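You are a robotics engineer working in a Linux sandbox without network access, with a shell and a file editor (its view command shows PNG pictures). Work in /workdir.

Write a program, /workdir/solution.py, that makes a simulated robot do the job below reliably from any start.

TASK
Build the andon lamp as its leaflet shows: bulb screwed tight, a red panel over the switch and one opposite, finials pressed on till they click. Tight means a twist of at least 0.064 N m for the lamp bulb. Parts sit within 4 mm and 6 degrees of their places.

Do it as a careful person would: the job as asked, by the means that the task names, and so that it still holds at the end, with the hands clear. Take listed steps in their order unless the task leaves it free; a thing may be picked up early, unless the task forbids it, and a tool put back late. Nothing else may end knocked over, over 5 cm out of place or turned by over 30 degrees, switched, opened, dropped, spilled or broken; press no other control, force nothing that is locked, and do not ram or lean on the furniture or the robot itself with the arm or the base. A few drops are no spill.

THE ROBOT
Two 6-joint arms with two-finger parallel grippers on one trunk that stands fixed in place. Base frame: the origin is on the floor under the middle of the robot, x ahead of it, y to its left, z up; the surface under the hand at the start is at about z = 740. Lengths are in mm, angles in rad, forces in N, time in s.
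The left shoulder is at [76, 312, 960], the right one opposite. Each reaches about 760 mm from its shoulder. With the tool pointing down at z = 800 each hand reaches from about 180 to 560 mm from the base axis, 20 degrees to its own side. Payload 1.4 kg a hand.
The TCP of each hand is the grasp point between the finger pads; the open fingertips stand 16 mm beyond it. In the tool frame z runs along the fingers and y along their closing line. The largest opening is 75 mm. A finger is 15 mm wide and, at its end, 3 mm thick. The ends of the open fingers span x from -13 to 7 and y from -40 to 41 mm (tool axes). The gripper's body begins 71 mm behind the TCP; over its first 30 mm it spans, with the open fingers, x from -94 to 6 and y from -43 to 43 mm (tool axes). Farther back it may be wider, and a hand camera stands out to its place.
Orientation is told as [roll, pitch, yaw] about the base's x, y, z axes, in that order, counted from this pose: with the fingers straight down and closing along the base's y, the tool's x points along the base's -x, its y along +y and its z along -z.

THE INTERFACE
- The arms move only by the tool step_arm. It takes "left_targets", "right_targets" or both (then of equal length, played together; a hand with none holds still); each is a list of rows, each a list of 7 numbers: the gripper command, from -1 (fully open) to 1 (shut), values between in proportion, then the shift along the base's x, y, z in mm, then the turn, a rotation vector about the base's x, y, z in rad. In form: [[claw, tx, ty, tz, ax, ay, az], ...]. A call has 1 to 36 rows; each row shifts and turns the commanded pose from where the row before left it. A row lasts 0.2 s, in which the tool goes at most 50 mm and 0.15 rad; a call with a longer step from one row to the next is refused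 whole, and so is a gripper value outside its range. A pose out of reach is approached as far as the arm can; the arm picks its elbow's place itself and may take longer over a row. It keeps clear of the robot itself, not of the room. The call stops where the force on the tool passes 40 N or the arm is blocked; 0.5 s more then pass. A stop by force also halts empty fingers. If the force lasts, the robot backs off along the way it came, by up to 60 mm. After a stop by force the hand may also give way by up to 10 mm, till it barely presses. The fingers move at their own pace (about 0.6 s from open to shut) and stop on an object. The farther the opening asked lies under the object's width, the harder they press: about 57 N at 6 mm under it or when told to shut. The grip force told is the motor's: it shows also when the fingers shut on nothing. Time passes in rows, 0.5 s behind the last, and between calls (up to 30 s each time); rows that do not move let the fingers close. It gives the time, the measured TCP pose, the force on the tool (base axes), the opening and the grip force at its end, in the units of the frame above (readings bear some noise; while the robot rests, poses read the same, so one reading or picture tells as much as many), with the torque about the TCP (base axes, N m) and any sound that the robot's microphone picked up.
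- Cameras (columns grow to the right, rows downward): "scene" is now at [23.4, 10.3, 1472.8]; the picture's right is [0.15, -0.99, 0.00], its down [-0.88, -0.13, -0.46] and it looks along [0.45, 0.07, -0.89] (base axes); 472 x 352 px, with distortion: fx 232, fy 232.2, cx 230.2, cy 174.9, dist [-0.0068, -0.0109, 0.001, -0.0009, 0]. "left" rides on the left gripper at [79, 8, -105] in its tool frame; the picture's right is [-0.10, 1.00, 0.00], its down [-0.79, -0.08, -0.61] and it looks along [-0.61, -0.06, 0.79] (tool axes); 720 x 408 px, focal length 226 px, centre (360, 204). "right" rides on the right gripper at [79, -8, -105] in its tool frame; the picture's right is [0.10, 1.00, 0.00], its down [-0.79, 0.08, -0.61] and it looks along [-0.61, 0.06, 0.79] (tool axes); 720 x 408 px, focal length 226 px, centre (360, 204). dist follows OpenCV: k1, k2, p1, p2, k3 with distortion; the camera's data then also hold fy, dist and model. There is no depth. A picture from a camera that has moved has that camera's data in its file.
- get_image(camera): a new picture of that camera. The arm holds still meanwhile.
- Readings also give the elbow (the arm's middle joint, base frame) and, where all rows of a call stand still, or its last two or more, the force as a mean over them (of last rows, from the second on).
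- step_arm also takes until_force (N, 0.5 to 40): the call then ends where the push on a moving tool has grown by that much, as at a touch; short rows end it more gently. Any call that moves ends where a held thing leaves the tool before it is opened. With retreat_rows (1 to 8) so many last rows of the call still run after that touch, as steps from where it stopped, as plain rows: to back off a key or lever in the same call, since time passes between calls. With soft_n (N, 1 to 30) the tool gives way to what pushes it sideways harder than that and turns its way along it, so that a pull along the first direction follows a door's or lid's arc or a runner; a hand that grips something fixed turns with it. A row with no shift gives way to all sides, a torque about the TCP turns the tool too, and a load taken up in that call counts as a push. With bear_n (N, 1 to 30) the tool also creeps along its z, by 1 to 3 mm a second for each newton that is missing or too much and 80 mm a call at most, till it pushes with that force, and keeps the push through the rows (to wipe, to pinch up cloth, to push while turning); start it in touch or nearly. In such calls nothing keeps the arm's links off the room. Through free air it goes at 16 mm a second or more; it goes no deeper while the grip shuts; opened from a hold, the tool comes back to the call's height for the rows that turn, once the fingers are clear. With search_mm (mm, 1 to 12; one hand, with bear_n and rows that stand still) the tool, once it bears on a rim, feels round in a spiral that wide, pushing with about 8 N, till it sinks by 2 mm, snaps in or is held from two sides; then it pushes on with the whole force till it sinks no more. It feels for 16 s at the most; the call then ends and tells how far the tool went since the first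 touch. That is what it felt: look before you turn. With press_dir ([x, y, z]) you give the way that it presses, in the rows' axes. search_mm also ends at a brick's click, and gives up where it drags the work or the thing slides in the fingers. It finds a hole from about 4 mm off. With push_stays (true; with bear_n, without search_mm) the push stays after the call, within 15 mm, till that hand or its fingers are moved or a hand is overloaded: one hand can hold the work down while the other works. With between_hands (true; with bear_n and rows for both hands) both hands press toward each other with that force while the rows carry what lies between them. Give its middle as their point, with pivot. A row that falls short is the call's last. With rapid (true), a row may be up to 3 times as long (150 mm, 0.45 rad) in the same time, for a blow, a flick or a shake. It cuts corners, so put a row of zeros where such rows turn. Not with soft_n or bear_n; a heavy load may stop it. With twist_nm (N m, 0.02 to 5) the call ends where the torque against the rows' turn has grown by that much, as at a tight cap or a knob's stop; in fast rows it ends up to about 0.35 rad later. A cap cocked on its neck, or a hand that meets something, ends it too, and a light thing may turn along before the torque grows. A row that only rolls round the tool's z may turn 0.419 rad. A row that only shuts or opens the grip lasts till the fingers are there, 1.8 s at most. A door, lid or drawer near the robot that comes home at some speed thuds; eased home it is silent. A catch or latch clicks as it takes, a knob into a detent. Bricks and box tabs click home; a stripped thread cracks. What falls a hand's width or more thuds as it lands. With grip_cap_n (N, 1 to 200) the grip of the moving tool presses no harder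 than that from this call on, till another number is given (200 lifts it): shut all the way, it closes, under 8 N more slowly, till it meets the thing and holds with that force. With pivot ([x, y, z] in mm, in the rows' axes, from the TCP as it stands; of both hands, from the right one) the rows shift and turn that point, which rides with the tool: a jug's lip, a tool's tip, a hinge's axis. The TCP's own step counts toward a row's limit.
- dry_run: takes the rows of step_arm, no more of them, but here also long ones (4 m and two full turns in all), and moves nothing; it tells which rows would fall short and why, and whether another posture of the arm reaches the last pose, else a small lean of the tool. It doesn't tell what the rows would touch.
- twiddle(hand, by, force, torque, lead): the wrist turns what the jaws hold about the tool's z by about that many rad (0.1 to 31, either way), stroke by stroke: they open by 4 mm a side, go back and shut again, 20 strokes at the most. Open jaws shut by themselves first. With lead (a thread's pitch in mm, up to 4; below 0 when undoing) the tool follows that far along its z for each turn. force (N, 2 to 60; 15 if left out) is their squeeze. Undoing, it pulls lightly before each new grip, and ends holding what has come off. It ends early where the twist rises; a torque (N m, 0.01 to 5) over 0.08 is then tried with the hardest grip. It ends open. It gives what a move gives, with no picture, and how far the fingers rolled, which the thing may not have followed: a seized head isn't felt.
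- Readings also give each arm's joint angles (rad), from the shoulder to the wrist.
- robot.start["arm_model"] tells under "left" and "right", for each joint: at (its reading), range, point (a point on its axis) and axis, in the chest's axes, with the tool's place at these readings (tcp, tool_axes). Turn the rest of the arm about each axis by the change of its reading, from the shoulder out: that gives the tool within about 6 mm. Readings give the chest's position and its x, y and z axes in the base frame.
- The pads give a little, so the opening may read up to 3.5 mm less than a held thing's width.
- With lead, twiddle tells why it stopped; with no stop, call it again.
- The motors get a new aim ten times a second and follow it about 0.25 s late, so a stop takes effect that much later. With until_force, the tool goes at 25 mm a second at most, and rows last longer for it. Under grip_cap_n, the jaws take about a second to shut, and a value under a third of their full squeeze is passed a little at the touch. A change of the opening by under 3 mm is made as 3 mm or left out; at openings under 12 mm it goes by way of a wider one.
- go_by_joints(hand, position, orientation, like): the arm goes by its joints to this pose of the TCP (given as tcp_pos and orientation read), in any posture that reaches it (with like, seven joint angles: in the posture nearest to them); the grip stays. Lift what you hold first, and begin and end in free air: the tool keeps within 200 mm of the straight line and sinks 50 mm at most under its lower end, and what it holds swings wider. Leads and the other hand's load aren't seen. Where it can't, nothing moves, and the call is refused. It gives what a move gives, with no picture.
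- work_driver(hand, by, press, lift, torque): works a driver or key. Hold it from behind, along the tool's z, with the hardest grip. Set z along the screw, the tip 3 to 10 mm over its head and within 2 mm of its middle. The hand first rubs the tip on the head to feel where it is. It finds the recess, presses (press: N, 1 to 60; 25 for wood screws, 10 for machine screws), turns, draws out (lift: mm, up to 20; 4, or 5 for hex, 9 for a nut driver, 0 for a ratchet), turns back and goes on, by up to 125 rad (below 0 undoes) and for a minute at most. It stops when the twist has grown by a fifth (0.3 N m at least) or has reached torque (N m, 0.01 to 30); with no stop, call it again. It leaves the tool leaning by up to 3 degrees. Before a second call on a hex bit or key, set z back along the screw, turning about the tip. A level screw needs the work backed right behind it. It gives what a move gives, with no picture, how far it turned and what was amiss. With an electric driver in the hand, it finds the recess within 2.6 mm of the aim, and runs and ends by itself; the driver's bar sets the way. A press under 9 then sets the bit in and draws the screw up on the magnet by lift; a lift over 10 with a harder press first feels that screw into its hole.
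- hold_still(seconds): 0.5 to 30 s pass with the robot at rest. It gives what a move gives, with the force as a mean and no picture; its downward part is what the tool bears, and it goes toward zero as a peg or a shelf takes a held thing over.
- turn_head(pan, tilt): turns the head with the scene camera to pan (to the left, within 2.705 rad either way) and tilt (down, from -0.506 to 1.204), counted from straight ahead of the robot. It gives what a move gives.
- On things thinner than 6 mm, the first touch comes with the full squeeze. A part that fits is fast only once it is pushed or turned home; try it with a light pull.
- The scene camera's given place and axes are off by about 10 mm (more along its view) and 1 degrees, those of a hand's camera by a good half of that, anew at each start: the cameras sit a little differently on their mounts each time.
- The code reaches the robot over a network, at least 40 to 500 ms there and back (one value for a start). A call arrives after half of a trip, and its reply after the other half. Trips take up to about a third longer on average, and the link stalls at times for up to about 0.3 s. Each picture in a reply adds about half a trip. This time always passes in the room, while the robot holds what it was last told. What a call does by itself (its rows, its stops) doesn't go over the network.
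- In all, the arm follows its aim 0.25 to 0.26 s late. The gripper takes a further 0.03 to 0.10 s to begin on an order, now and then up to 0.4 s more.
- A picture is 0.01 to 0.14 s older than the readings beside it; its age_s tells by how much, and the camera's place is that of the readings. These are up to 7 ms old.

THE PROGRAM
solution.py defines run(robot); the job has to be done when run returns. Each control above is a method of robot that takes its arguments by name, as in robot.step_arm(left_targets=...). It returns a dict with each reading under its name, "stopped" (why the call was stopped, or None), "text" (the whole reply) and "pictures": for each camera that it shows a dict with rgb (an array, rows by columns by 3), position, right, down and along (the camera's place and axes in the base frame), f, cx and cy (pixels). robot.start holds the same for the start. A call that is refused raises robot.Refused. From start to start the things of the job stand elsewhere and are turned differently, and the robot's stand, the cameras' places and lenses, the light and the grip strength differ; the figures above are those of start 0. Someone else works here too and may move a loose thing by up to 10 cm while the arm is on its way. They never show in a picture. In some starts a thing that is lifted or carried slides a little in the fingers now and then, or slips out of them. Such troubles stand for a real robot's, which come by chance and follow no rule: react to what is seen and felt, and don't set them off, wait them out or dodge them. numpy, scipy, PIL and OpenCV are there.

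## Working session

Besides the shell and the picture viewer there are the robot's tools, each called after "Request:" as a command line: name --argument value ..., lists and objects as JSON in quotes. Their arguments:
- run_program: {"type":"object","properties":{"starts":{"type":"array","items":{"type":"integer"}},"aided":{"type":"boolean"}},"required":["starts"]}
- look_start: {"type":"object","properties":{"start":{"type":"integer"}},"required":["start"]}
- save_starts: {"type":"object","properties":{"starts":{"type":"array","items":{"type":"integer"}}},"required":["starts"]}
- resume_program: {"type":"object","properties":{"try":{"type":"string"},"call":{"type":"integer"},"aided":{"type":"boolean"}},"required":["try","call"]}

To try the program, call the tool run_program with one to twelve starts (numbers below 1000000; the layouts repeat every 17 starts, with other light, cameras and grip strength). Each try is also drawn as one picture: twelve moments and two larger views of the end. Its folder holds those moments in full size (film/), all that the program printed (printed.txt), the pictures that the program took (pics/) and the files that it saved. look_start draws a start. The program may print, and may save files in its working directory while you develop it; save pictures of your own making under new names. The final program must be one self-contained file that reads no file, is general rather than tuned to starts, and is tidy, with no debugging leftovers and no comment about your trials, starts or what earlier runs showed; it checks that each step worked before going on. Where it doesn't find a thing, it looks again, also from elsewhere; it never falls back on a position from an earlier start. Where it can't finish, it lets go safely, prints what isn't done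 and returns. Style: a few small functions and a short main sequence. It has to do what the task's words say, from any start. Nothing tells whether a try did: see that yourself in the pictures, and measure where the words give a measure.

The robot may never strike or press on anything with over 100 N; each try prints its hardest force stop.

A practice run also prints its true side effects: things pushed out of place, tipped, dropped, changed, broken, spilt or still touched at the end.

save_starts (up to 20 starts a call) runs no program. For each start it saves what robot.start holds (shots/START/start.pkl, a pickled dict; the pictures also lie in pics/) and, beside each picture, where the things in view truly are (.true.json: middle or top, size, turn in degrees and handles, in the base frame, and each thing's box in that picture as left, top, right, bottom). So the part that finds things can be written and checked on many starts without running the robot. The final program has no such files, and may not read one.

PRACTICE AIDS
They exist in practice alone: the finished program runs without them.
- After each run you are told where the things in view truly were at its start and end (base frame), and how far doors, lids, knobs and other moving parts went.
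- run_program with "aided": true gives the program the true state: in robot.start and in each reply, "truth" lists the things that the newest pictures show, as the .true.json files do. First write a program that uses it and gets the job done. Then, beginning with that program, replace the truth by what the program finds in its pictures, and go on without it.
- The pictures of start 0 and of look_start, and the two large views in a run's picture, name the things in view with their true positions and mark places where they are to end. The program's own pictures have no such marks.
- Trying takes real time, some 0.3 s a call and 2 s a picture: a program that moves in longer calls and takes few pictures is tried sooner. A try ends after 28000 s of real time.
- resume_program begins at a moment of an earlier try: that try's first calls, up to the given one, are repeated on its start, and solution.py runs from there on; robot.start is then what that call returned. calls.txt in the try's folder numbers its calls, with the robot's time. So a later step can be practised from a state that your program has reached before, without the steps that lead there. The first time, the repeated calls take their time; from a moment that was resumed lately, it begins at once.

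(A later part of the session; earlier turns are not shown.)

```bash
cd /workdir && cat src/d_kinematics.py src/e_arm.py src/k_seats.py src/b_parts.py
```

```text
# ---------------------------------------------------------------- kinematics

LOWEST = np.array([-2.583, -1.536, 0.035, -1.536, 0.035, -2.059])
HIGHEST = np.array([3.019, 2.059, 3.054, 1.536, 3.107, 2.059])
UPPER_ARM, FOREARM, FOREARM_BEND, WRIST = 264.0, 252.24, 0.2402, 74.0
TOOL_DOWN = np.diag([-1.0, 1, -1, 1])
FLANGE = TOOL_DOWN @ pose([44, 0, 166.3])


def spin(axis, angle):
    """Turns about a coordinate axis, for any array of angles."""
    i, j = (axis + 1) % 3, (axis + 2) % 3
    T = np.tile(np.eye(4), np.shape(angle) + (1, 1))
    T[..., i, i] = T[..., j, j] = np.cos(angle)
    T[..., j, i], T[..., i, j] = np.sin(angle), -np.sin(angle)
    return T


def links(side, q):
    """Poses of forearm, wrist and tool in the robot's frame, for joint angles q[..., 6]."""
    q = np.moveaxis(q, -1, 0)
    shoulder = pose([60, 300 * side, 960]) @ spin(2, -side * q[0]) @ pose(20 * X) @ spin(1, q[1])
    forearm = shoulder @ pose(UPPER_ARM * Z) @ spin(1, q[2] - np.pi / 2)
    wrist = forearm @ pose([245, 0, 60]) @ spin(1, q[3] - np.pi / 2) @ pose(-WRIST * Z)
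    return forearm, wrist, wrist @ spin(0, side * (q[4] - np.pi / 2)) @ spin(2, side * q[5]) @ FLANGE


def joint_angles(side, T):
    """Joint angles for tool poses T[..., 4, 4]; out of reach, the arm comes out stretched."""
    wrist = T @ inv(FLANGE)
    x, y, z = np.moveaxis(wrist[..., :3, 3] - [60, 300 * side, 960], -1, 0)
    heading = np.arctan2(y, x)
    R = spin(2, -heading) @ wrist
    pitch, roll = np.arctan2(R[..., 0, 2], R[..., 2, 2]), np.arctan2(R[..., 1, 0], R[..., 1, 1])
    lean = -np.arcsin(np.clip(R[..., 1, 2], -1, 1))
    out, up = np.hypot(x, y) - 20 + WRIST * np.sin(pitch), z + WRIST * np.cos(pitch)
    span = np.hypot(out, up)
    bend = np.arccos(np.clip((span ** 2 - UPPER_ARM ** 2 - FOREARM ** 2) / (2 * UPPER_ARM * FOREARM), -1, 1))
    shoulder = np.arctan2(out, up) - np.arctan2(FOREARM * np.sin(bend), UPPER_ARM + FOREARM * np.cos(bend))
    elbow = bend + FOREARM_BEND
    return np.stack([-side * heading, shoulder, elbow, pitch - shoulder - elbow + np.pi,
                     side * lean + np.pi / 2, side * roll], -1)


def reach_left(q):
    """How far joint angles lie inside their limits, and from the stretched elbow, in rad."""
    return np.minimum(np.minimum(q - LOWEST, HIGHEST - q).min(-1), 0.5 * (q[..., 2] - FOREARM_BEND - 0.15))


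# ---------------------------------------------------------------- one arm

OPEN = 75.0
SHAKE = np.outer([20, -17, 14, -11, 8, -5, 2, 0], [0.6, 1.7, -1.2, 1.2, 1, 0.9]) / 1000
# Errors of an arm: its stand, joint zeros, sag per joint, tool offset, and play in the joints.
STAND, ZERO, SAG, TIP, PLAY = (slice(6 * i, 6 * i + 6) for i in range(5))
ERROR_SPREAD = np.r_[15, 15, 10, np.array([10, 10, 12, 5, 4, 3, 50, 45, 50, 1, 4, 4, 7, 4, 1]) / 1000,
                     0.6, 0.6, 0.6, np.array([3, 3, 3, 2.6, 1.1, 1, 1.5, 2, 1.6]) / 1000]
STIFFNESS = np.array([80, 80, 80, 10, 10, 10]) * 1000.0
USUAL_SAG, BACKLASH = np.array([[0, 8, 4, 10, 0, 0], [0, 0, 0, 1.8, 2.6, 0.8]]) / 1000


class Setback(Exception):
    """A step did not work out, and may be tried again."""


def gravity_loads(side, q):
    """Roughly how hard gravity turns each joint, on a scale of one."""
    def height(angles):
        return apply_each(links(side, angles)[2], np.array([-40.0, 0, -110]))[..., 2]

    sinking = (height(q)[..., None] - height(q[..., None, :] + 1e-4 * np.eye(6))) / 1e-4
    return sinking / [400, 400, 250, 130, 60, 20]


def apply_each(T, points):
    return (T[..., :3, :3] @ points[..., None])[..., 0] + T[..., :3, 3]


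def claw_for(width):
    return float(np.clip(1 - 2 * width / OPEN, -1, 1))


def paces(rows):
    """Shares of the way after each row of a move that starts and ends gently."""
    count = int(rows) + 3 if rows > 0.5 else 1
    pace = np.minimum(np.arange(1, count + 1), np.arange(count, 0, -1)).clip(0, 3)
    return np.cumsum(pace) / pace.sum()


class Arm:
    """Moves one arm, and keeps an estimate of how its true pose differs from its readings."""

    def __init__(self, robot, name):
        self.robot, self.name, self.side = robot, name, 1 if name == "left" else -1
        self.stand = np.eye(4)
        self.errors, self.cover = np.zeros(30), np.diag(ERROR_SPREAD ** 2)
        right, along = (unit(np.array([a, b * self.side, c])) * s for a, b, c, s in
                        ((-0.098, 0.995, 0, self.side), (-0.609, -0.06, 0.791, 1)))
        self.mount = frame(right, np.cross(along, right), along, [79, 8 * self.side, -104.5])
        self.fingers = [Shape(finger_solids(s, s == self.side)) for s in (1, -1)]
        self.palm = Shape(palm_solids(self.side))
        self.held, self.claw, self.heard = None, -1.0, ""
        self.refused, self.balked = [], []
        self.read(robot.start)
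        self.aim = self.seen_at = self.q

    def read(self, reply):
        tool = pose(reply[self.name + "_tcp_pos"],
                    Rotation.from_euler("xyz", reply[self.name + "_orientation"]).as_rotvec())
        self.q = joint_angles(self.side, tool @ TOOL_DOWN)
        self.width, self.reply = reply[self.name + "_grip_width"], reply
        self.heard += reply.get("heard", "")
        self.force, self.torque = (np.array(reply[self.name + key]) for key in ("_ft_force", "_torque"))

    def slack(self, q, errors):
        load = gravity_loads(self.side, q)
        return errors[ZERO] + errors[PLAY] + (USUAL_SAG + errors[SAG]) * load + BACKLASH * np.tanh(8 * load)

    def frames(self, q, errors=None):
        """True poses of forearm, wrist and tool in the world, at readings q."""
        e = self.errors if errors is None else errors
        forearm, wrist, tool = links(self.side, q + self.slack(q, e))
        return pose(*e[STAND].reshape(2, 3)) @ self.stand @ np.stack(
            [forearm, wrist, tool @ pose(*e[TIP].reshape(2, 3))], -3)

    @property
    def tool(self):
        return self.frames(self.q)[2]

    def angles(self, T):
        """Readings that put the tool at the poses T, and how far inside the reach they are."""
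        stand, tip = (pose(*self.errors[part].reshape(2, 3)) for part in (STAND, TIP))
        true = joint_angles(self.side, inv(stand @ self.stand) @ T @ inv(tip))
        q = true - self.slack(true - self.slack(true, self.errors), self.errors)
        missed = norm(self.frames(q)[..., 2, :3, 3] - T[..., :3, 3], axis=-1)
        return q, np.where(missed < 0.3, reach_left(q), -1)

    def rough_reach(self, T):
        q = joint_angles(self.side, inv(self.stand) @ T)
        return np.where(q[..., 2] > FOREARM_BEND + 1e-3, reach_left(q), -1)

    def doubt(self):
        """Covariance of the tool's pose, and the gain that turns a correction of it into errors."""
        kept = np.ones(30)
        kept[PLAY] = np.exp(-abs(self.q - self.seen_at).max() / 0.4 - 0.02)
        self.errors, self.seen_at = self.errors * kept, self.q
        self.cover = self.cover * np.outer(kept, kept) + np.diag((1 - kept ** 2) * ERROR_SPREAD ** 2)
        H = slopes(lambda step: self.frames(self.q, self.errors + step)[2], 30)
        spread = H @ self.cover @ H.T
        return spread, self.cover @ H.T @ inv(spread)

    def learn(self, correction, narrowing, gain):
        self.errors = self.errors + gain @ correction
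        self.cover = self.cover - gain @ narrowing @ gain.T

    def hand(self, width=None):
        """The gripper's bodies in the tool's frame."""
        half = (self.width if width is None else width) / 2
        return [(self.fingers[0], pose(half * Y)), (self.fingers[1], pose(-half * Y)),
                (self.palm, np.eye(4)), (MOTOR, np.eye(4))]

    def lost_hold(self):
        return self.held is not None and self.width < max(self.grip - 9, min(self.grip / 2, 9))

    def picture(self):
        return View(self.robot.get_image(camera=self.name)["pictures"][self.name])

    def steps(self, path):
        tools = links(self.side, np.array(path))[2]
        return np.array([gap(a, b) for a, b in zip(tools, tools[1:])])

    def play(self, path, **options):
        """Sends joint angles as rows."""
        stops = [self.aim, *np.clip(path, LOWEST, HIGHEST)]
        steps = self.steps(stops)
        counts = np.maximum(norm(steps[:, :3], axis=1) / 48, norm(steps[:, 3:], axis=1) / 0.14).astype(int) + 1
        path = [q for a, b, n in zip(stops, stops[1:], counts) for q in np.linspace(a, b, n + 1)[1:]]
        for first in range(0, len(path), 36):
            part = np.array(path[first:first + 36])
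            rows = [[self.claw, *map(float, step)] for step in self.steps(np.r_[[self.aim], part])]
            self.read(self.robot.step_arm(**{self.name + "_targets": rows}, **options))
            self.aim = part[-1]
            short = "out of reach" in self.reply["text"]
            if "robot's body" in self.reply["text"] or "leant on" in self.reply["text"]:
                self.refused.append(path[-1])
            if self.reply["stopped"] or short or self.lost_hold() or abs(self.q - self.aim)[:3].max() > 0.3:
                self.aim = self.q
                raise Setback(f"the {self.name} arm was stopped: {self.reply['stopped'] or 'it fell short'}")

    def eased(self, start, end, speed):
        """Joint angles for each row of a smooth move at about this many mm a second."""
        steps = self.steps(np.linspace(start, end, 11))
        rows = 10 * max(norm(steps[:, :3], axis=1).max() / min(0.2 * speed, 45),
                        norm(steps[:, 3:], axis=1).max() / min(0.001 * speed, 0.135))
        return list(start + np.outer(paces(rows), end - start))

    def move(self, stops, shake=True):
        """Moves through joint angles in free air; a fading shake at the end frees the joints of their friction."""
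        path = [q for a, b in zip([self.aim] + list(stops), stops) for q in self.eased(a, b, 200)]
        self.play(path + list(path[-1] + SHAKE) * shake)
        if shake:
            self.aim = self.q

    def reachable(self, T, margin=-0.04):
        """Readings for the poses T; where the wrist would bend too far, the tool leans about its point instead."""
        q, reach = self.angles(T)
        for _ in range(3):
            excess = (q[..., 3:4] - HIGHEST[3] + 0.025).clip(0, 0.1)
            if excess.any():
                T, axes = T.copy(), self.frames(q)[..., 1, :3, 1]
                T[..., :3, :3] = Rotation.from_rotvec(-0.6 * excess * axes).as_matrix() @ T[..., :3, :3]
                q, reach = self.angles(T)
        if np.min(reach) < margin:
            raise Setback(f"out of the {self.name} arm's reach")
        return q

    def glide(self, T, shake=False, speed=80):
        """Moves the tool's aim straight to a pose."""
        start = self.frames(self.aim)[2]
        step = gap(start, T)
        shares = paces(5 * norm(step * [1, 1, 1, 150, 150, 150]) / speed)
        path = list(self.reachable(np.array([nudged(start, share * step) for share in shares])))
        self.play(path + list(path[-1] + SHAKE) if shake else path)

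    def settle(self, T, tolerance=1.0, tries=2):
        """Brings the tool straight to a pose in free air, as exactly as it can."""
        for _ in range(tries):
            self.glide(T, shake=True)
            self.aim, miss = self.q, gap(self.tool, T)
            if norm(miss[:3] * [1, 1, 0.5]) < tolerance:
                break

    def softness(self, q, point):
        """How far each joint gives at readings q[n], for each newton with which a point of the tool pushes."""
        moved = apply_each(self.frames(q[:, None] + 1e-4 * np.eye(7, 6, -1))[:, :, 2], point)
        return (moved[:, 1:] - moved[:, :1]) / 1e-4 / STIFFNESS[:, None]

    def strength(self, q):
        """How hard the fingertips can press down at readings q[n], before the aim leads too far for the robot."""
        pushes = np.arange(2, 46, 2)
        aims = q - np.multiply.outer(pushes, self.softness(q, 13 * Z)[..., 2])
        tool, led = links(self.side, q)[2], links(self.side, aims)[2]
        near = (norm((led - tool)[..., :3, 3], axis=-1) < 138) & ((led * tool)[..., :3, :3].sum((-1, -2)) > 1 + 2 * np.cos(0.46))
        return 2 * np.cumprod(near & (reach_left(aims) > -0.01), axis=0).sum(0)

    def feel(self, T, point, steps, **options):
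        """Works the tool through small steps about the pose T, with the joints trembling against their friction.

        Each step tells its number of rows, and the shift, the turn about the point and the push at the point
        that are reached by then.  The aim leads the soft joints by as much as they give under that push.
        """
        ends = np.cumsum([step[0] for step in steps])
        rows = np.arange(1, ends[-1] + 1)
        values = np.array([np.interp(rows, ends, column) for column in np.array([np.r_[s[1:]] for s in steps]).T]).T
        q = self.reachable(np.array([pose(point + v[:3], v[3:6]) @ pose(-point) @ T for v in values]), -0.12)
        give = np.einsum("njk,nk->nj", self.softness(q, apply(inv(T), point)), values[:, 6:])
        tremble = np.outer((-1) ** rows * np.minimum(1, (ends[-1] - rows) / 4), 0.7 * SHAKE[0])
        self.play(q + give + tremble, **options)

    def set_fingers(self, width, **options):
        self.claw = claw_for(width)
        self.play([self.aim], **options)


# ---------------------------------------------------------------- the lamp as the leaflet shows it

POST_FOOT, POST_TOP = BASE_TOP - 19.6, BASE_TOP + 125.2


class Seat:
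    """Where a part belongs on the base.

    The part begins to go in at the height entry above that place, and is let go at one of the drops.
    A part with no lead-in goes in corner first: slopes tell how it leans for that, along x and y.
    """

    def __init__(self, base, kind, place, entry, across=False, drops=(0,), posts=(), slopes=(0, 0)):
        self.base, self.kind, self.entry, self.drops, self.posts = base, kind, entry, drops, posts
        self.local, self.slopes = pose(place, across * np.pi / 2 * Z), np.array([*slopes, 0])
        self.part, self.fast = None, kind not in ("bulb", "finial")

    @property
    def pose(self):
        """The seat follows the base, and the posts that it rests on."""
        T = self.base.pose @ self.local
        if not self.posts or not all(seat.part for seat in self.posts):
            return T
        tops = np.array([apply(seat.part.pose, 70 * Z) for seat in self.posts])
        ought = np.array([apply(seat.pose, 70 * Z) for seat in self.posts])
        span, usual = tops[-1] - tops[0], ought[-1] - ought[0]
        return nudged(T, np.r_[(tops - ought).mean(0)[:2], 0, 0, 0, np.cross(usual, span)[2] / 110 ** 2])

    def aside(self):
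        """A panel waits a little inward of its seat, clear of the pins."""
        return -14 * unit((self.pose - self.base.pose)[:3, 3] * [1, 1, 0]) * ("panel" in self.kind)

    def best_move(self, bench, part, options):
        return cheapest(best_move(bench, part, options, alike(self.kind, raised(self.pose, drop)),
                                  self.entry + HOVER - drop, 3 * rank) for rank, drop in enumerate(self.drops))


def lamp_seats(base):
    """All seats in the order of the leaflet."""
    seat = functools.partial(Seat, base)
    posts = {(a, b): seat("post", (55 * a, 55 * b, POST_FOOT + 88), 19.6, slopes=(0.07, 0.07)) for a, b in CORNERS}
    seats = [seat("battery", (0, 0, POCKET_FLOOR + 8.1), 16.5, True, (7, 10), slopes=(0.045, 0.03)),
             seat("holder", (0, 0, RECESS_FLOOR + 15.5), 5.6, slopes=(0.028, 0.028)),
             seat("bulb", (0, 0, RECESS_FLOOR + 31 + 18), 13.3, slopes=(0.1, 0.1)), *posts.values()]

    def sides(kind, height, entry, across, drop):
        way = np.array([across, not across])
        return [seat(kind, (*(55 * s * way), height), entry, across, (0, drop),
                     [posts[(s, t) if across else (t, s)] for t in (1, -1)], 0.07 * ~way * ("panel" in kind))
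                for s in (1, -1)]

    seats += sides("red panel", BASE_TOP + 62.5, 124.5, True, 20) + sides("cream panel", BASE_TOP + 62.5, 124.5, False, 20)
    seats += sides("plain rail", POST_TOP + 5.5, 31.5, False, 18) + sides("lipped rail", POST_TOP + 11, 20.5, True, 13)
    return seats + [seat("finial", (55 * a, 55 * b, POST_TOP + 23 + 9.1), 8.5, posts=[post])
                    for (a, b), post in posts.items()]


# ---------------------------------------------------------------- the kit and the gripper

CORNERS = list(itertools.product((1, -1), repeat=2))
BASE_TOP, RECESS_FLOOR, POCKET_FLOOR, TABLE_TOP = 35.3, 29.7, 13.2, -11.0
FELT = (-206.0, 124.8), (-445.5, 445.5)
STANDS = [(75, -170 - 60 * k) for k in range(4)]
RACKS = [(-157 + 70 * k, 170) for k in range(4)]
RING = (-19.6, -350.2)


def rim(material, outer, inner, z):
    """A square frame round a rectangular hole."""
    solids = []
    for s in (1, -1):
        solids += box(material, sorted((s * inner[0] / 2, s * outer / 2)), outer, z)
        solids += box(material, inner[0], sorted((s * inner[1] / 2, s * outer / 2)), z)
    return solids


def base_solids():
    solids = rim("dark", 142.5, (57, 57), (0, BASE_TOP)) + rim("post", 57, (30.6, 46.4), (0, RECESS_FLOOR))
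    solids += box("post", 30.6, 46.4, (0, POCKET_FLOOR)) + box("yellow", (-71.8, -71.25), 44, (7, 26))
    for a, b in CORNERS:
        solids += placed(box("hole", 11.9, 11.9, (-1, 0.02)), pose([55 * a, 55 * b, BASE_TOP]))
    return solids


def stand_solids():
    solids = []
    for stand in STANDS:
        solids += placed(box("light", 21.2, 21.2, (0, 18.6)), pose([*stand, 0]))
    for (x, y), (a, b) in itertools.product(RACKS, CORNERS):
        solids += placed(box("light", 5.0, 11.6, (0, 19.3)), pose([x + 4.6 * a, y + 38 * b, 0]))
    return solids + lathe("light", [(30.4, 0), (30.4, 14)], RING) + lathe("post", [(17, 13), (17, 14.02)], RING)


def post_solids():
    solids = box("post", 11, 11, (-88, -67.6)) + box("groove", 9.6, 9.6, (-67.6, 56.5))
    for a, b in CORNERS:
        solids += placed(box("post", 6.7, 6.7, (-67.6, 56.5)), pose([5.9 * a, 5.9 * b, 0]))
    return solids + lathe("light", [(7, 56.5), (7, 88)])


def rail_solids(material, low):
    holes = [lathe("hole", [(8.1, low - 0.02), (8.1, low + 11.02)], (x, 0))[0] for x in (55, -55)]
    return box(material, 156, 18.2, (low, low + 11)) + holes


def finger_solids(side, carriage):
    """A finger with its pad in the plane y = 0, on the side of y with the given sign."""
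    bend = [(5.4, 0, -10), (5.4, 7.7, -10), (-28.5, 7.7, -10), (-28.5, 0.7, -10)]
    tip = [(5.7, 0, 16), (5.7, 2.7, 16), (-6.4, 2.7, 16), (-6.4, 0, 16)]
    root = [(9, 4, -62.1), (9, 22.7, -62.1), (-60, 23.2, -62.1), (-78.2, 4.8, -62.1), (5.5, 23.3, -46.9)]
    solids = [("black", np.array(bend + tip, float)), ("black", np.array(bend + root, float))]
    if carriage:
        solids += box("black", (-62.4, 5.6), (4, 23.8), (-66.7, -62.1))
        solids += box("black", (-12, 5.6), (-34.8, 4), (-66.7, -62.1))
        solids += box("black", (-12, 3.6), (-34.8, -5), (-74, -66.7))
    return placed(solids, np.diag([1, side, 1, 1]))


def palm_solids(side):
    outline = [(-8, -38.1), (-8, 42.7), (-46, -38.2), (-46, 38), (-80, -36), (-80, 36)]
    plate = np.array([(x, y, z) for x, y in outline for z in (-84, -78.5)])
    solids = box("black", (-22, -1.7), (-37, 43.6), (-78.5, -70.8)) + [("black", plate)]
    return placed(solids, np.diag([1, side, 1, 1]))


MOTOR = Shape(lathe("black", [(62, -190), (62, -85)], (-44, 0)))
HEEL = Shape(box("black", (-104, -70), 86, (-101, -71)))
BRACKET = Shape(box("black", (-15, 70), 40, (-140, -105)) + box("black", (62, 104), 56, (-138, -93)))
SHAPES = {
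    "table": Shape(box("table", (-300, 400), 1500, (-60, TABLE_TOP))),
    "board": Shape(box("felt", *FELT, (-1, 0)) + box("light", (-209.4, 128.2), 897.8, (TABLE_TOP, -2))),
    "stands": Shape(stand_solids()),
    "base": Shape(base_solids()),
    "bin": Shape(box("yellow", (154, 390), (-581, -274), (TABLE_TOP, 70))),
    "leaflet": Shape(placed(box("white", 2, 422.5, (0, 304.5)), pose(turn=0.51 * Y))),
    "battery": Shape(box("green", 45.2, 29.6, 16.2)),
    "holder": Shape(box("white", 55.6, 55.6, (-15.0, -7.2)) + lathe("white", [(26, -7.2), (26, 14.8)])
                    + lathe("post", [(17.2, 14), (17.2, 14.82)])),
    "bulb": Shape(lathe("steel", [(10.4, -32), (14.4, -28), (14.4, -13.5)])
                  + lathe("glass", [(13.8, -13.5), (32, 0.6), (32, 19.8), (16, 31.6)])),
    "post": Shape(post_solids()),
    "red panel": Shape(box("light", 99, 4, 124) + box("red", 83, 4.04, 108)),
    "cream panel": Shape(box("light", 99, 4, 124) + box("cream", 83, 4.04, 108)),
    "plain rail": Shape(rail_solids("dark", -5.5)),
    "lipped rail": Shape(rail_solids("light", 0) + box("light", 89, 18.2, (-11, 0))),
    "finial": Shape(lathe("brass", [(15.6, -9.1), (15.6, 2), (14, 4.8), (9.6, 7.7), (1, 9.2)])
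                    + lathe("hole", [(7.6, -9.12), (7.6, -8)])),
}
```

```bash
cd /workdir && cat src/j_plan.py src/p_job.py src/z_main.py
```

```text
# ---------------------------------------------------------------- choosing grasps

def round_pinches(height, width):
    return [((0, 0, height), np.cos(a) * X + np.sin(a) * Y, width, 0) for a in np.arange(12) * np.pi / 12]


PANEL_PINCHES = [((x, 0, z), Y, 4, abs(x) / 30 + (53 - z) / 30) for x in (-32, -16, 0, 16, 32) for z in (53, 38)]
# For each kind of part: its pinches (middle, closing line, width, price), how far past the middle
# the fingertips may reach, and how many turns about its z axis leave it the same.
HOLDS = {
    "battery": ([((0, 0, 5), Y, 30, 0), ((0, 0, 5), X, 46, 2), ((0, 0, 0), Z, 17, 3), ((0, 0, 0), Y, 30, 1)], (3.5,), 2),
    "holder": (round_pinches(6, 26.5), (8,), 4),
    "bulb": (round_pinches(10.5, 32), (8, 12), 24),
    "post": ([((0, 0, z), axis, 18.5, 0.3 + z / 100) for z in (-30, -5, 20, 40) for axis in (X, Y)], (12, 4), 4),
    "red panel": (PANEL_PINCHES, (8,), 2),
    "cream panel": (PANEL_PINCHES, (8,), 2),
    "plain rail": ([((x, 0, 0.5), Y, 18.2, abs(x) / 30) for x in (-35, -18, 0, 18, 35)]
                   + [((x, 0, 0), Z, 11, 0.5) for x in (-30, 0, 30, -68, 68)], (3.5, 2), 2),
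    "lipped rail": ([((x, 0, 5), Y, 18.2, abs(x) / 30) for x in (-35, -18, 0, 18, 35)]
                    + [((x, 0, 0), Z, 22, 0.5) for x in (-25, 0, 25)]
                    + [((x, 0, 5.5), Z, 11, 1.0) for x in (-68, 68)], (4, 7), 2),
    "finial": (round_pinches(-2, 15.6) + [((0, 0, 0), Z, 18.7, 2)], (2, 4), 24),
    "base": ([((x, 47.2 * s, 30), Y, 48, 0) for x in (-4, -2, 0, 2, 4) for s in (1, -1)], (8,), 1),
}
# The ways of lying, as in LOOKS, in which a part may be put down, and how far it may lean when it is let go.
PUT_DOWN = {"battery": [(0, 0), (0, 0.7)], "holder": [(0, 0), (1, 0)], "bulb": [(0, 0)], "post": [(0, 0)],
            "finial": [(0, 0), (1, 0)], "plain rail": [(0, 0), (0, 0.75)], "lipped rail": [(0, 0), (0, 0.4)]}
COMPACT = ("battery", "holder", "bulb", "finial")
# A grasp: the tool's pose in the part's frame, the width held, a price, the length of the approach, the middle
# between the pads, and the width once a part that was taken askew has turned flat between them.
GRASP = np.dtype([("tool", float, (4, 4)), ("width", float), ("price", float), ("approach", float),
                  ("middle", float, 3), ("narrow", float)])
SPARE, HOVER = 13.0, 12.0
LEEWAY = np.array([0, 0, 0, 0.25, 0, 0])
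LAMP_ZONE, PART_ZONE = Shape(box("room", 600, 230, 50)), Shape(box("room", 130, 130, 50))


def swept(x, z):
    """Whether points in the tool's frame lie where the fingers close."""
    return (x < 8) & (x > -9 - 0.9 * (16 - z)) & (z < 17.5)


@functools.cache
def grasps(kind):
    """All ways to hold a kind of part squarely."""
    pinches, overlaps, _ = HOLDS[kind]
    rows = []
    for (middle, axis, width, price), sign, overlap in itertools.product(pinches, (1, -1), overlaps):
        for angle in np.radians(np.arange(0, 360, 5)):
            z = pose(turn=angle * axis)[:3, :3] @ (Y if axis[2] else -Z)
            T = frame(np.cross(sign * axis, z), sign * axis, z, middle - (16 - overlap) * z)
            x, y, z = apply(inv(T), skin(SHAPES[kind], 3)).T
            bumps = swept(x, z) & (abs(y) > width / 2 + 1.5) & (abs(y) < width / 2 + 30)
            bumps |= (z < -58) & (x > -98) & (x < 12) | (z < -88) & (x < 108) & (x > 0)
            if not bumps.any():
                approach = np.clip(42 - z[(x < 8) & (x > -30)].min(), 40, 100)
                rows.append((T, width, price + 0.05 * (max(overlaps) - overlap), approach, middle, width))
    return np.array(rows, GRASP)


def grasps_askew(part):
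    """Grasps that close level, turned aside from the square ones; they serve to carry a part to a better place."""
    holds, up, found = grasps(part.kind), part.pose[2, :3], []
    holds = holds[(abs(holds["tool"][:, :3, 1] @ up) < 0.3) & (holds["tool"][:, :3, 2] @ up < 0)]
    closing = holds["tool"][:, :3, 1]
    levelling = Rotation.from_rotvec(np.cross(up, closing) * (closing @ up)[:, None])
    for angle in (-0.7, -0.45, -0.22, 0, 0.22, 0.45, 0.7):
        turned, turn = holds.copy(), (Rotation.from_rotvec(angle * up) * levelling).as_matrix()
        turned["tool"][:, :3, 3] -= holds["middle"]
        turned["tool"][:, :3] = turn @ turned["tool"][:, :3]
        turned["tool"][:, :3, 3] += holds["middle"]
        x, y, z = apply_each(inv(turned["tool"])[:, None], skin(part.shape, 4)).T
        turned["width"] = np.maximum(2 * (abs(y) * swept(x, z)).max(0), holds["width"] + 0.1)
        turned["price"] += 2 + 5 * abs(angle)
        found.append(turned[turned["width"] < OPEN - SPARE])
    return np.concatenate(found)


def alike(kind, T):
    """All poses in which a part looks as it does at T."""
    return T @ spin(2, np.arange(HOLDS[kind][2]) * 2 * np.pi / HOLDS[kind][2])


def height_of_hand(arm, tools, widths):
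    """How far the hand stays above the board or the table."""
    corners = [(finger.points[:12], s / 2) for finger, s in zip(arm.fingers, (1, -1))]
    corners += [(shape.points[::step] - 3 * Z, 0) for shape, step in ((arm.palm, 1), (HEEL, 1), (MOTOR, 2), (BRACKET, 1))]
    points = np.concatenate([p + np.multiply.outer(widths * s, Y)[:, None] for p, s in corners], axis=1)
    points = points @ tools[:, :3, :3].transpose(0, 2, 1) + tools[:, None, :3, 3]
    height = points[..., 2] - ground(points)
    return np.minimum(height[:, :24].min(1), height[:, 24:].min(1) - 6)


def stance_costs(arm, obstacles, poses, holds, rise, prices=0, exact=True):
    """Costs[pose, grasp] of holding a part at these poses with these grasps: infinite where the arm cannot
    reach or has no room to come and go, along its fingers when empty and straight up with the part.
    Unless it has to be exact, the hand may lean a little to spare the wrist."""
    limit, leeway = 200 if exact else 400, np.multiply.outer([[not exact], [1], [1], [not exact], [not exact]], LEEWAY)
    tool = (poses[:, None] @ holds["tool"]).reshape(-1, 4, 4)
    prices = np.broadcast_to(prices + holds["price"], (len(poses), len(holds))).ravel()
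    cost, holds = np.full(len(tool), np.inf), np.tile(holds, len(poses))
    rows = np.flatnonzero((tool[:, 2, 2] < 0.05) & np.isfinite(prices))
    rows = rows[arm.rough_reach(tool[rows]) > -0.3]
    rows = rows[np.argsort(prices[rows] + tool[rows, 2, 2] + RANDOM.uniform(0, 3, len(rows)))[:12 * limit]]
    above = height_of_hand(arm, tool[rows], holds["width"][rows] + SPARE)
    rows, above = rows[above > 0.5], above[above > 0.5]
    if len(rows):
        tool, back = tool[rows], -holds["approach"][rows]
        q, reach = arm.angles(np.stack([tool, tool @ slid(back / 2, Z), tool @ slid(back, Z),
                                        raised(tool, rise / 2), raised(tool, rise)]))
        keep = np.flatnonzero((reach > -1).all(0) & (reach_left(q - leeway).min(0) > 0.03) & (np.ptp(q, axis=0).max(1) < 0.9))
        tilt, reach = np.arccos(-tool[:, 2, 2].clip(-1, 1)), reach.min(0)
        rough = prices[rows] + 12 * (0.2 - reach).clip(0) + 80 * (-0.1 - reach).clip(0) + 1.2 * tilt ** 2
        rough += 0.6 / above.clip(0.3, 6) + sum(3 * (norm((q[0] - bad) * LEVER, axis=1) < 50) for bad in arm.balked)
        keep = keep[np.argsort(rough[keep] + RANDOM.uniform(0, 2, len(keep)))]
        for batch in np.array_split(keep, len(keep) // limit + 1):
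            if len(batch) and np.isfinite(cost).sum() < limit / 3:
                width = np.tile(holds["width"][rows[batch]] + SPARE, 5)
                room = arm_clearance(arm, q[:, batch].reshape(-1, 6), obstacles, width).reshape(5, -1).min(0)
                cost[rows[batch]] = np.where(room > 1, rough[batch] + 6 / room.clip(0.5, 12), np.inf)
    return cost.reshape(len(poses), -1)


class Move:
    """Take a part with this arm and grasp, and bring it to this pose: its seat, or a rest on the board."""

    def __init__(self, cost=np.inf, part=None, arm=None, hold=None, goal=None):
        self.cost, self.part, self.arm, self.hold, self.goal = cost, part, arm, hold, goal
        self.rest = self.ends = None


def cheapest(moves):
    return min(moves, key=lambda move: move.cost, default=Move())


def first_holds(bench, part, at=None, obstacles=None, askew=False):
    """For each arm that can take a part, or that holds it: the grasps, priced for taking it."""
    for arm in bench.arms:
        if arm.held is part and at is None:
            return [(arm, np.array([(inv(part.pose), arm.width, 0, arm.approach, 0 * X, arm.width)], GRASP))]
    found, obstacles = [], obstacles or bench.obstacles([part])
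    for arm in bench.arms:
        holds, poses = grasps_askew(part) if askew else grasps(part.kind).copy(), (part.pose if at is None else at)[None]
        holds["price"] = stance_costs(arm, obstacles, poses, holds, part.lift, exact=False)[0]
        found += [(arm, holds[np.isfinite(holds["price"])])]
    return [(arm, holds) for arm, holds in found if len(holds)]


def pick_price(bench, part, obstacles):
    """The price of the cheapest grasp that gets a part away from where it lies."""
    for askew in (False, True)[:1 + (part.kind in COMPACT)]:
        prices = [holds["price"].min() for _, holds in first_holds(bench, part, None, obstacles, askew)]
        if min(prices, default=np.inf) < 7:
            break
    return min(prices, default=np.inf)


def best_move(bench, part, options, goals, rise, prices=0):
    """The cheapest way to bring a part to one of the goals with one of the arms and grasps on offer."""
    moves = []
    for arm, holds in options:
        cost = stance_costs(arm, bench.obstacles([part]), goals, holds, rise, np.reshape(prices, (-1, 1)))
        goal, k = np.unravel_index(cost.argmin(), cost.shape)
        moves.append(Move(cost[goal, k], part, arm, holds[k], goals[goal]))
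    return cheapest(moves)


def free_spots(bench, part, rest, lean, count, shun):
    """Poses, drawn at random, in which a part could be put down on the board, clear of the lamp and the shunned."""
    lying = pose(turn=lean * X) @ LOOKS[part.kind][1][rest]
    lying = raised(lying, 4 * (lean > 0) - apply(lying, part.shape.points)[:, 2].min())
    poses = spin(2, RANDOM.uniform(0, 2 * np.pi, 600)) @ lying
    poses[:, :2, 3] = RANDOM.uniform([-170, -400], [90, 400], (600, 2))
    zones = [(LAMP_ZONE, bench.base.pose)] + [(PART_ZONE, pose(thing.pose[:3, 3])) for thing in shun]
    room = bench.obstacles([part], zones).clearance(part.shape, poses, 10, berth=20)
    on_board = ground(apply_each(poses[:, None], 1.1 * part.shape.points[::3])).min(1) == 0
    return poses[np.argsort(-room - 100 * on_board)[:min(count, (on_board & (room > 0)).sum())]]


def detour(bench, part, options, shun):
    """A move that puts a part down where the rest of its way to a seat is cheap."""
    moves, seat = [], bench.next_seat(part.kind)
    for _, (rest, lean) in itertools.product(range(10), PUT_DOWN.get(part.kind, ()) if options else ()):
        spots = free_spots(bench, part, rest, lean, 4, shun)
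        if len(spots):
            move = best_move(bench, part, options, np.concatenate([alike(part.kind, T) for T in spots]), LIFT, lean)
            if move.cost < np.inf:
                move.rest, move.ends = rest, level(part.kind, rest, move.goal)
                move.cost += min(seat.best_move(bench, part, first_holds(bench, part, move.ends)).cost, 40)
                moves.append(move)
            if sum(move.cost < 25 for move in moves) > 4 or len(moves) > 9:
                break
    return cheapest(moves)


def way_aside(bench, part, shun=()):
    """The cheapest detour, with a grasp askew if the square ones are dear."""
    move = detour(bench, part, first_holds(bench, part), shun)
    if move.cost > 13 and part.kind in COMPACT and not bench.held():
        return cheapest([move, detour(bench, part, first_holds(bench, part, askew=True), shun)])
    return move


def in_the_way(bench, part):
    """The things that are best moved before a part is taken."""
    near = [t for t in bench.things if t is not part and not t.seated and t.kind in PUT_DOWN]
    near = sorted(near, key=lambda thing: norm((thing.pose - part.pose)[:2, 3]))[:4]
    best = np.inf, ()
    for others in (c for count in range(5) for c in itertools.combinations(near, count)):
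        if 8 * len(others) + 2 < best[0]:
            price = 8 * len(others) + pick_price(bench, part, bench.obstacles([part, *others]))
            best = min(best, (price, others), key=lambda pair: pair[0])
    return best[1]


# ---------------------------------------------------------------- the steps of the job

FINISHED_LAMP = Shape(box("dark", 150, 150, (0, 200)))
EASY_REACH, MOST_DRAWN, HARD_TO_TAKE = 450, 40, 10


def carry(bench, move, seat=None):
    """Carries a move out."""
    if move.cost == np.inf:
        raise Setback("no hand finds a way to do it")
    print("  move", move.part.kind, move.arm.name, round(move.cost, 1), move.part.pose[:3, 3], "to", move.goal[:3, 3], move.rest, np.degrees(np.arccos(-np.array([(T @ move.hold["tool"])[2, 2] for T in (move.part.pose, move.goal)]).clip(-1, 1))).round(), move.hold["width"].round())  #dbg
    if not move.arm.held:
        take(bench, move)
    if move.rest is None:
        put_in(bench, seat, move)
    else:
        put_down(bench, move)


def parts_for(bench, kind):
    """The parts of a kind that are still to go in; if none is known, the whole bench is searched."""
    def known():
        return [thing for thing in bench.things if thing.kind == kind and not thing.seated]

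    if not known():
        look_round(bench, [kind], 0 * X, 700, (5, 3, 3, 3))
    if not known():
        raise Setback(f"no {kind} is in sight")
    return known()


def way_to_free(bench, part, move):
    """The move, or if that is dear, one that clears the way to the part."""
    others = in_the_way(bench, part) if move.cost > 20 and not bench.held() else ()
    return cheapest(way_aside(bench, other, [part]) for other in others) if others else move


def next_move(bench, seat):
    """The best move towards filling a seat: into the seat, to a handier place, or out of the way."""
    held = bench.held()
    if held and held.kind != seat.kind:
        return way_aside(bench, held)
    parts = [held] if held else parts_for(bench, seat.kind)
    move = cheapest(seat.best_move(bench, part, first_holds(bench, part)) for part in parts)
    move.cost += 3 * held.balks if held else 0
    if move.cost > 9:
        move = cheapest([move] + [way_aside(bench, part) for part in parts])
    part = move.part or parts[RANDOM.integers(len(parts))]
    move = way_to_free(bench, part, move)
    part.doubted = move.cost == np.inf and not held
    return move


def fill(bench, seat):
    """One step towards a seat with its part in it and made fast; tells whether it is so."""
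    catch_up(bench)
    if not seat.part:
        carry(bench, next_move(bench, seat), seat)
    elif not seat.fast:
        (screw_bulb if seat.kind == "bulb" else press_finial)(bench, seat)
    return seat.part and seat.fast


def shut_in(bench, part, home):
    """Whether the lamp, as it will be when a part's turn comes, keeps the hands from that part."""
    if norm((part.pose - home)[:2, 3]) > 260 or part.balks > 4:
        return False
    order = [seat.kind for seat in bench.seats]
    gone = [t for t in bench.things if t.kind in order[:order.index(part.kind)]] + [part, bench.base]
    lamp = SHAPES["base"] if order.index(part.kind) < 3 else FINISHED_LAMP
    price = pick_price(bench, part, bench.obstacles(gone, [(lamp, home)]))
    bare = bench.obstacles(thing for thing in bench.things if thing.kind in HOLDS)
    return price > HARD_TO_TAKE and price >= pick_price(bench, part, bare) + 2


def make_room(bench):
    """One step towards a base within easy reach, with no part left where the lamp would shut it in."""
    catch_up(bench)
    if bench.held():
        return carry(bench, way_aside(bench, bench.held()))
    drawn = np.clip(inv(bench.arms[0].stand)[0, 3] - EASY_REACH, 0, MOST_DRAWN)
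    goal = home = pose(-drawn * (drawn > 15) * X)
    trapped = [part for part in bench.loose() if shut_in(bench, part, home)]
    for part in trapped:
        bare = bench.obstacles([part, bench.base], [(SHAPES["base"], home)])
        if part.pose[0, 3] > 60 and abs(part.pose[1, 3]) < 130 and pick_price(bench, part, bare) > HARD_TO_TAKE / 2:
            goal = pose(-60 * X) @ home
    if norm((goal - bench.base.pose)[:2, 3]) > 8:
        track = Obstacles([(SHAPES["base"], goal), (SHAPES["base"], bench.base.pose)])
        for part in bench.loose():
            if track.clearance(part.shape, part.pose[None], 5)[0] < 12:
                return carry(bench, way_aside(bench, part))
        return slide_base(bench, goal)
    if trapped:
        part = trapped[0]
        move = way_to_free(bench, part, way_aside(bench, part))
        part.doubted, part.balks = move.cost == np.inf, part.balks + 1
        return carry(bench, move)
    return True


def stand_clear(bench):
    """Puts back what a hand still holds, and parks the arms."""
    for arm in sorted(bench.arms, key=lambda arm: arm.held is None):
        if arm.held:
            put_down(bench, arm.way_back)
        bench.travel(arm, PARKED, shake=False)
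    return True


def persist(bench, name, tries, step, *details):
    """Repeats a step, through all setbacks, till it tells that it is done; tells whether it came to that."""
    trouble = "it takes too many moves"
    for _ in range(tries):
        try:
            if step(bench, *details):
                return True
        except (Setback, bench.robot.Refused) as setback:
            print("  setback:", setback)  #dbg
            trouble = setback
        for arm in (arm for arm in bench.arms if arm.lost_hold()):
            bench.lose(arm.held, (arm.tool @ arm.held.pose)[:3, 3])
            arm.held = None
    print(f"Could not {name}: {trouble}.")
    return False


def run(robot):
    bench = Bench(robot)
    bench = resume(bench)  #dbg
    verbs = {"bulb": "screw in", "finial": "press on"}
    job = [(f"{verbs.get(seat.kind, 'put in')} a {seat.kind}", 20, fill, seat) for seat in bench.seats]
    steps = [("calibrate the cameras", 2, calibrate), ("find the board", 2, find_board)]
    steps += [("get a hand's bearings", 6, get_bearings, arm) for arm in bench.arms]
    steps += [("find the parts", 4, survey), ("make room", 20, make_room), *job]
    steps = steps[len(steps) - getattr(bench, "left", len(steps)):]  #dbg
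    while steps and persist(bench, *steps[0]):
        steps.pop(0)
        checkpoint(bench, steps)  #dbg
    if steps:
        print("Not done:", ", ".join(name for name, *_ in steps[-len(job):]))
    persist(bench, "draw the hands clear", 6, stand_clear)
    report(bench)  #dbg
```

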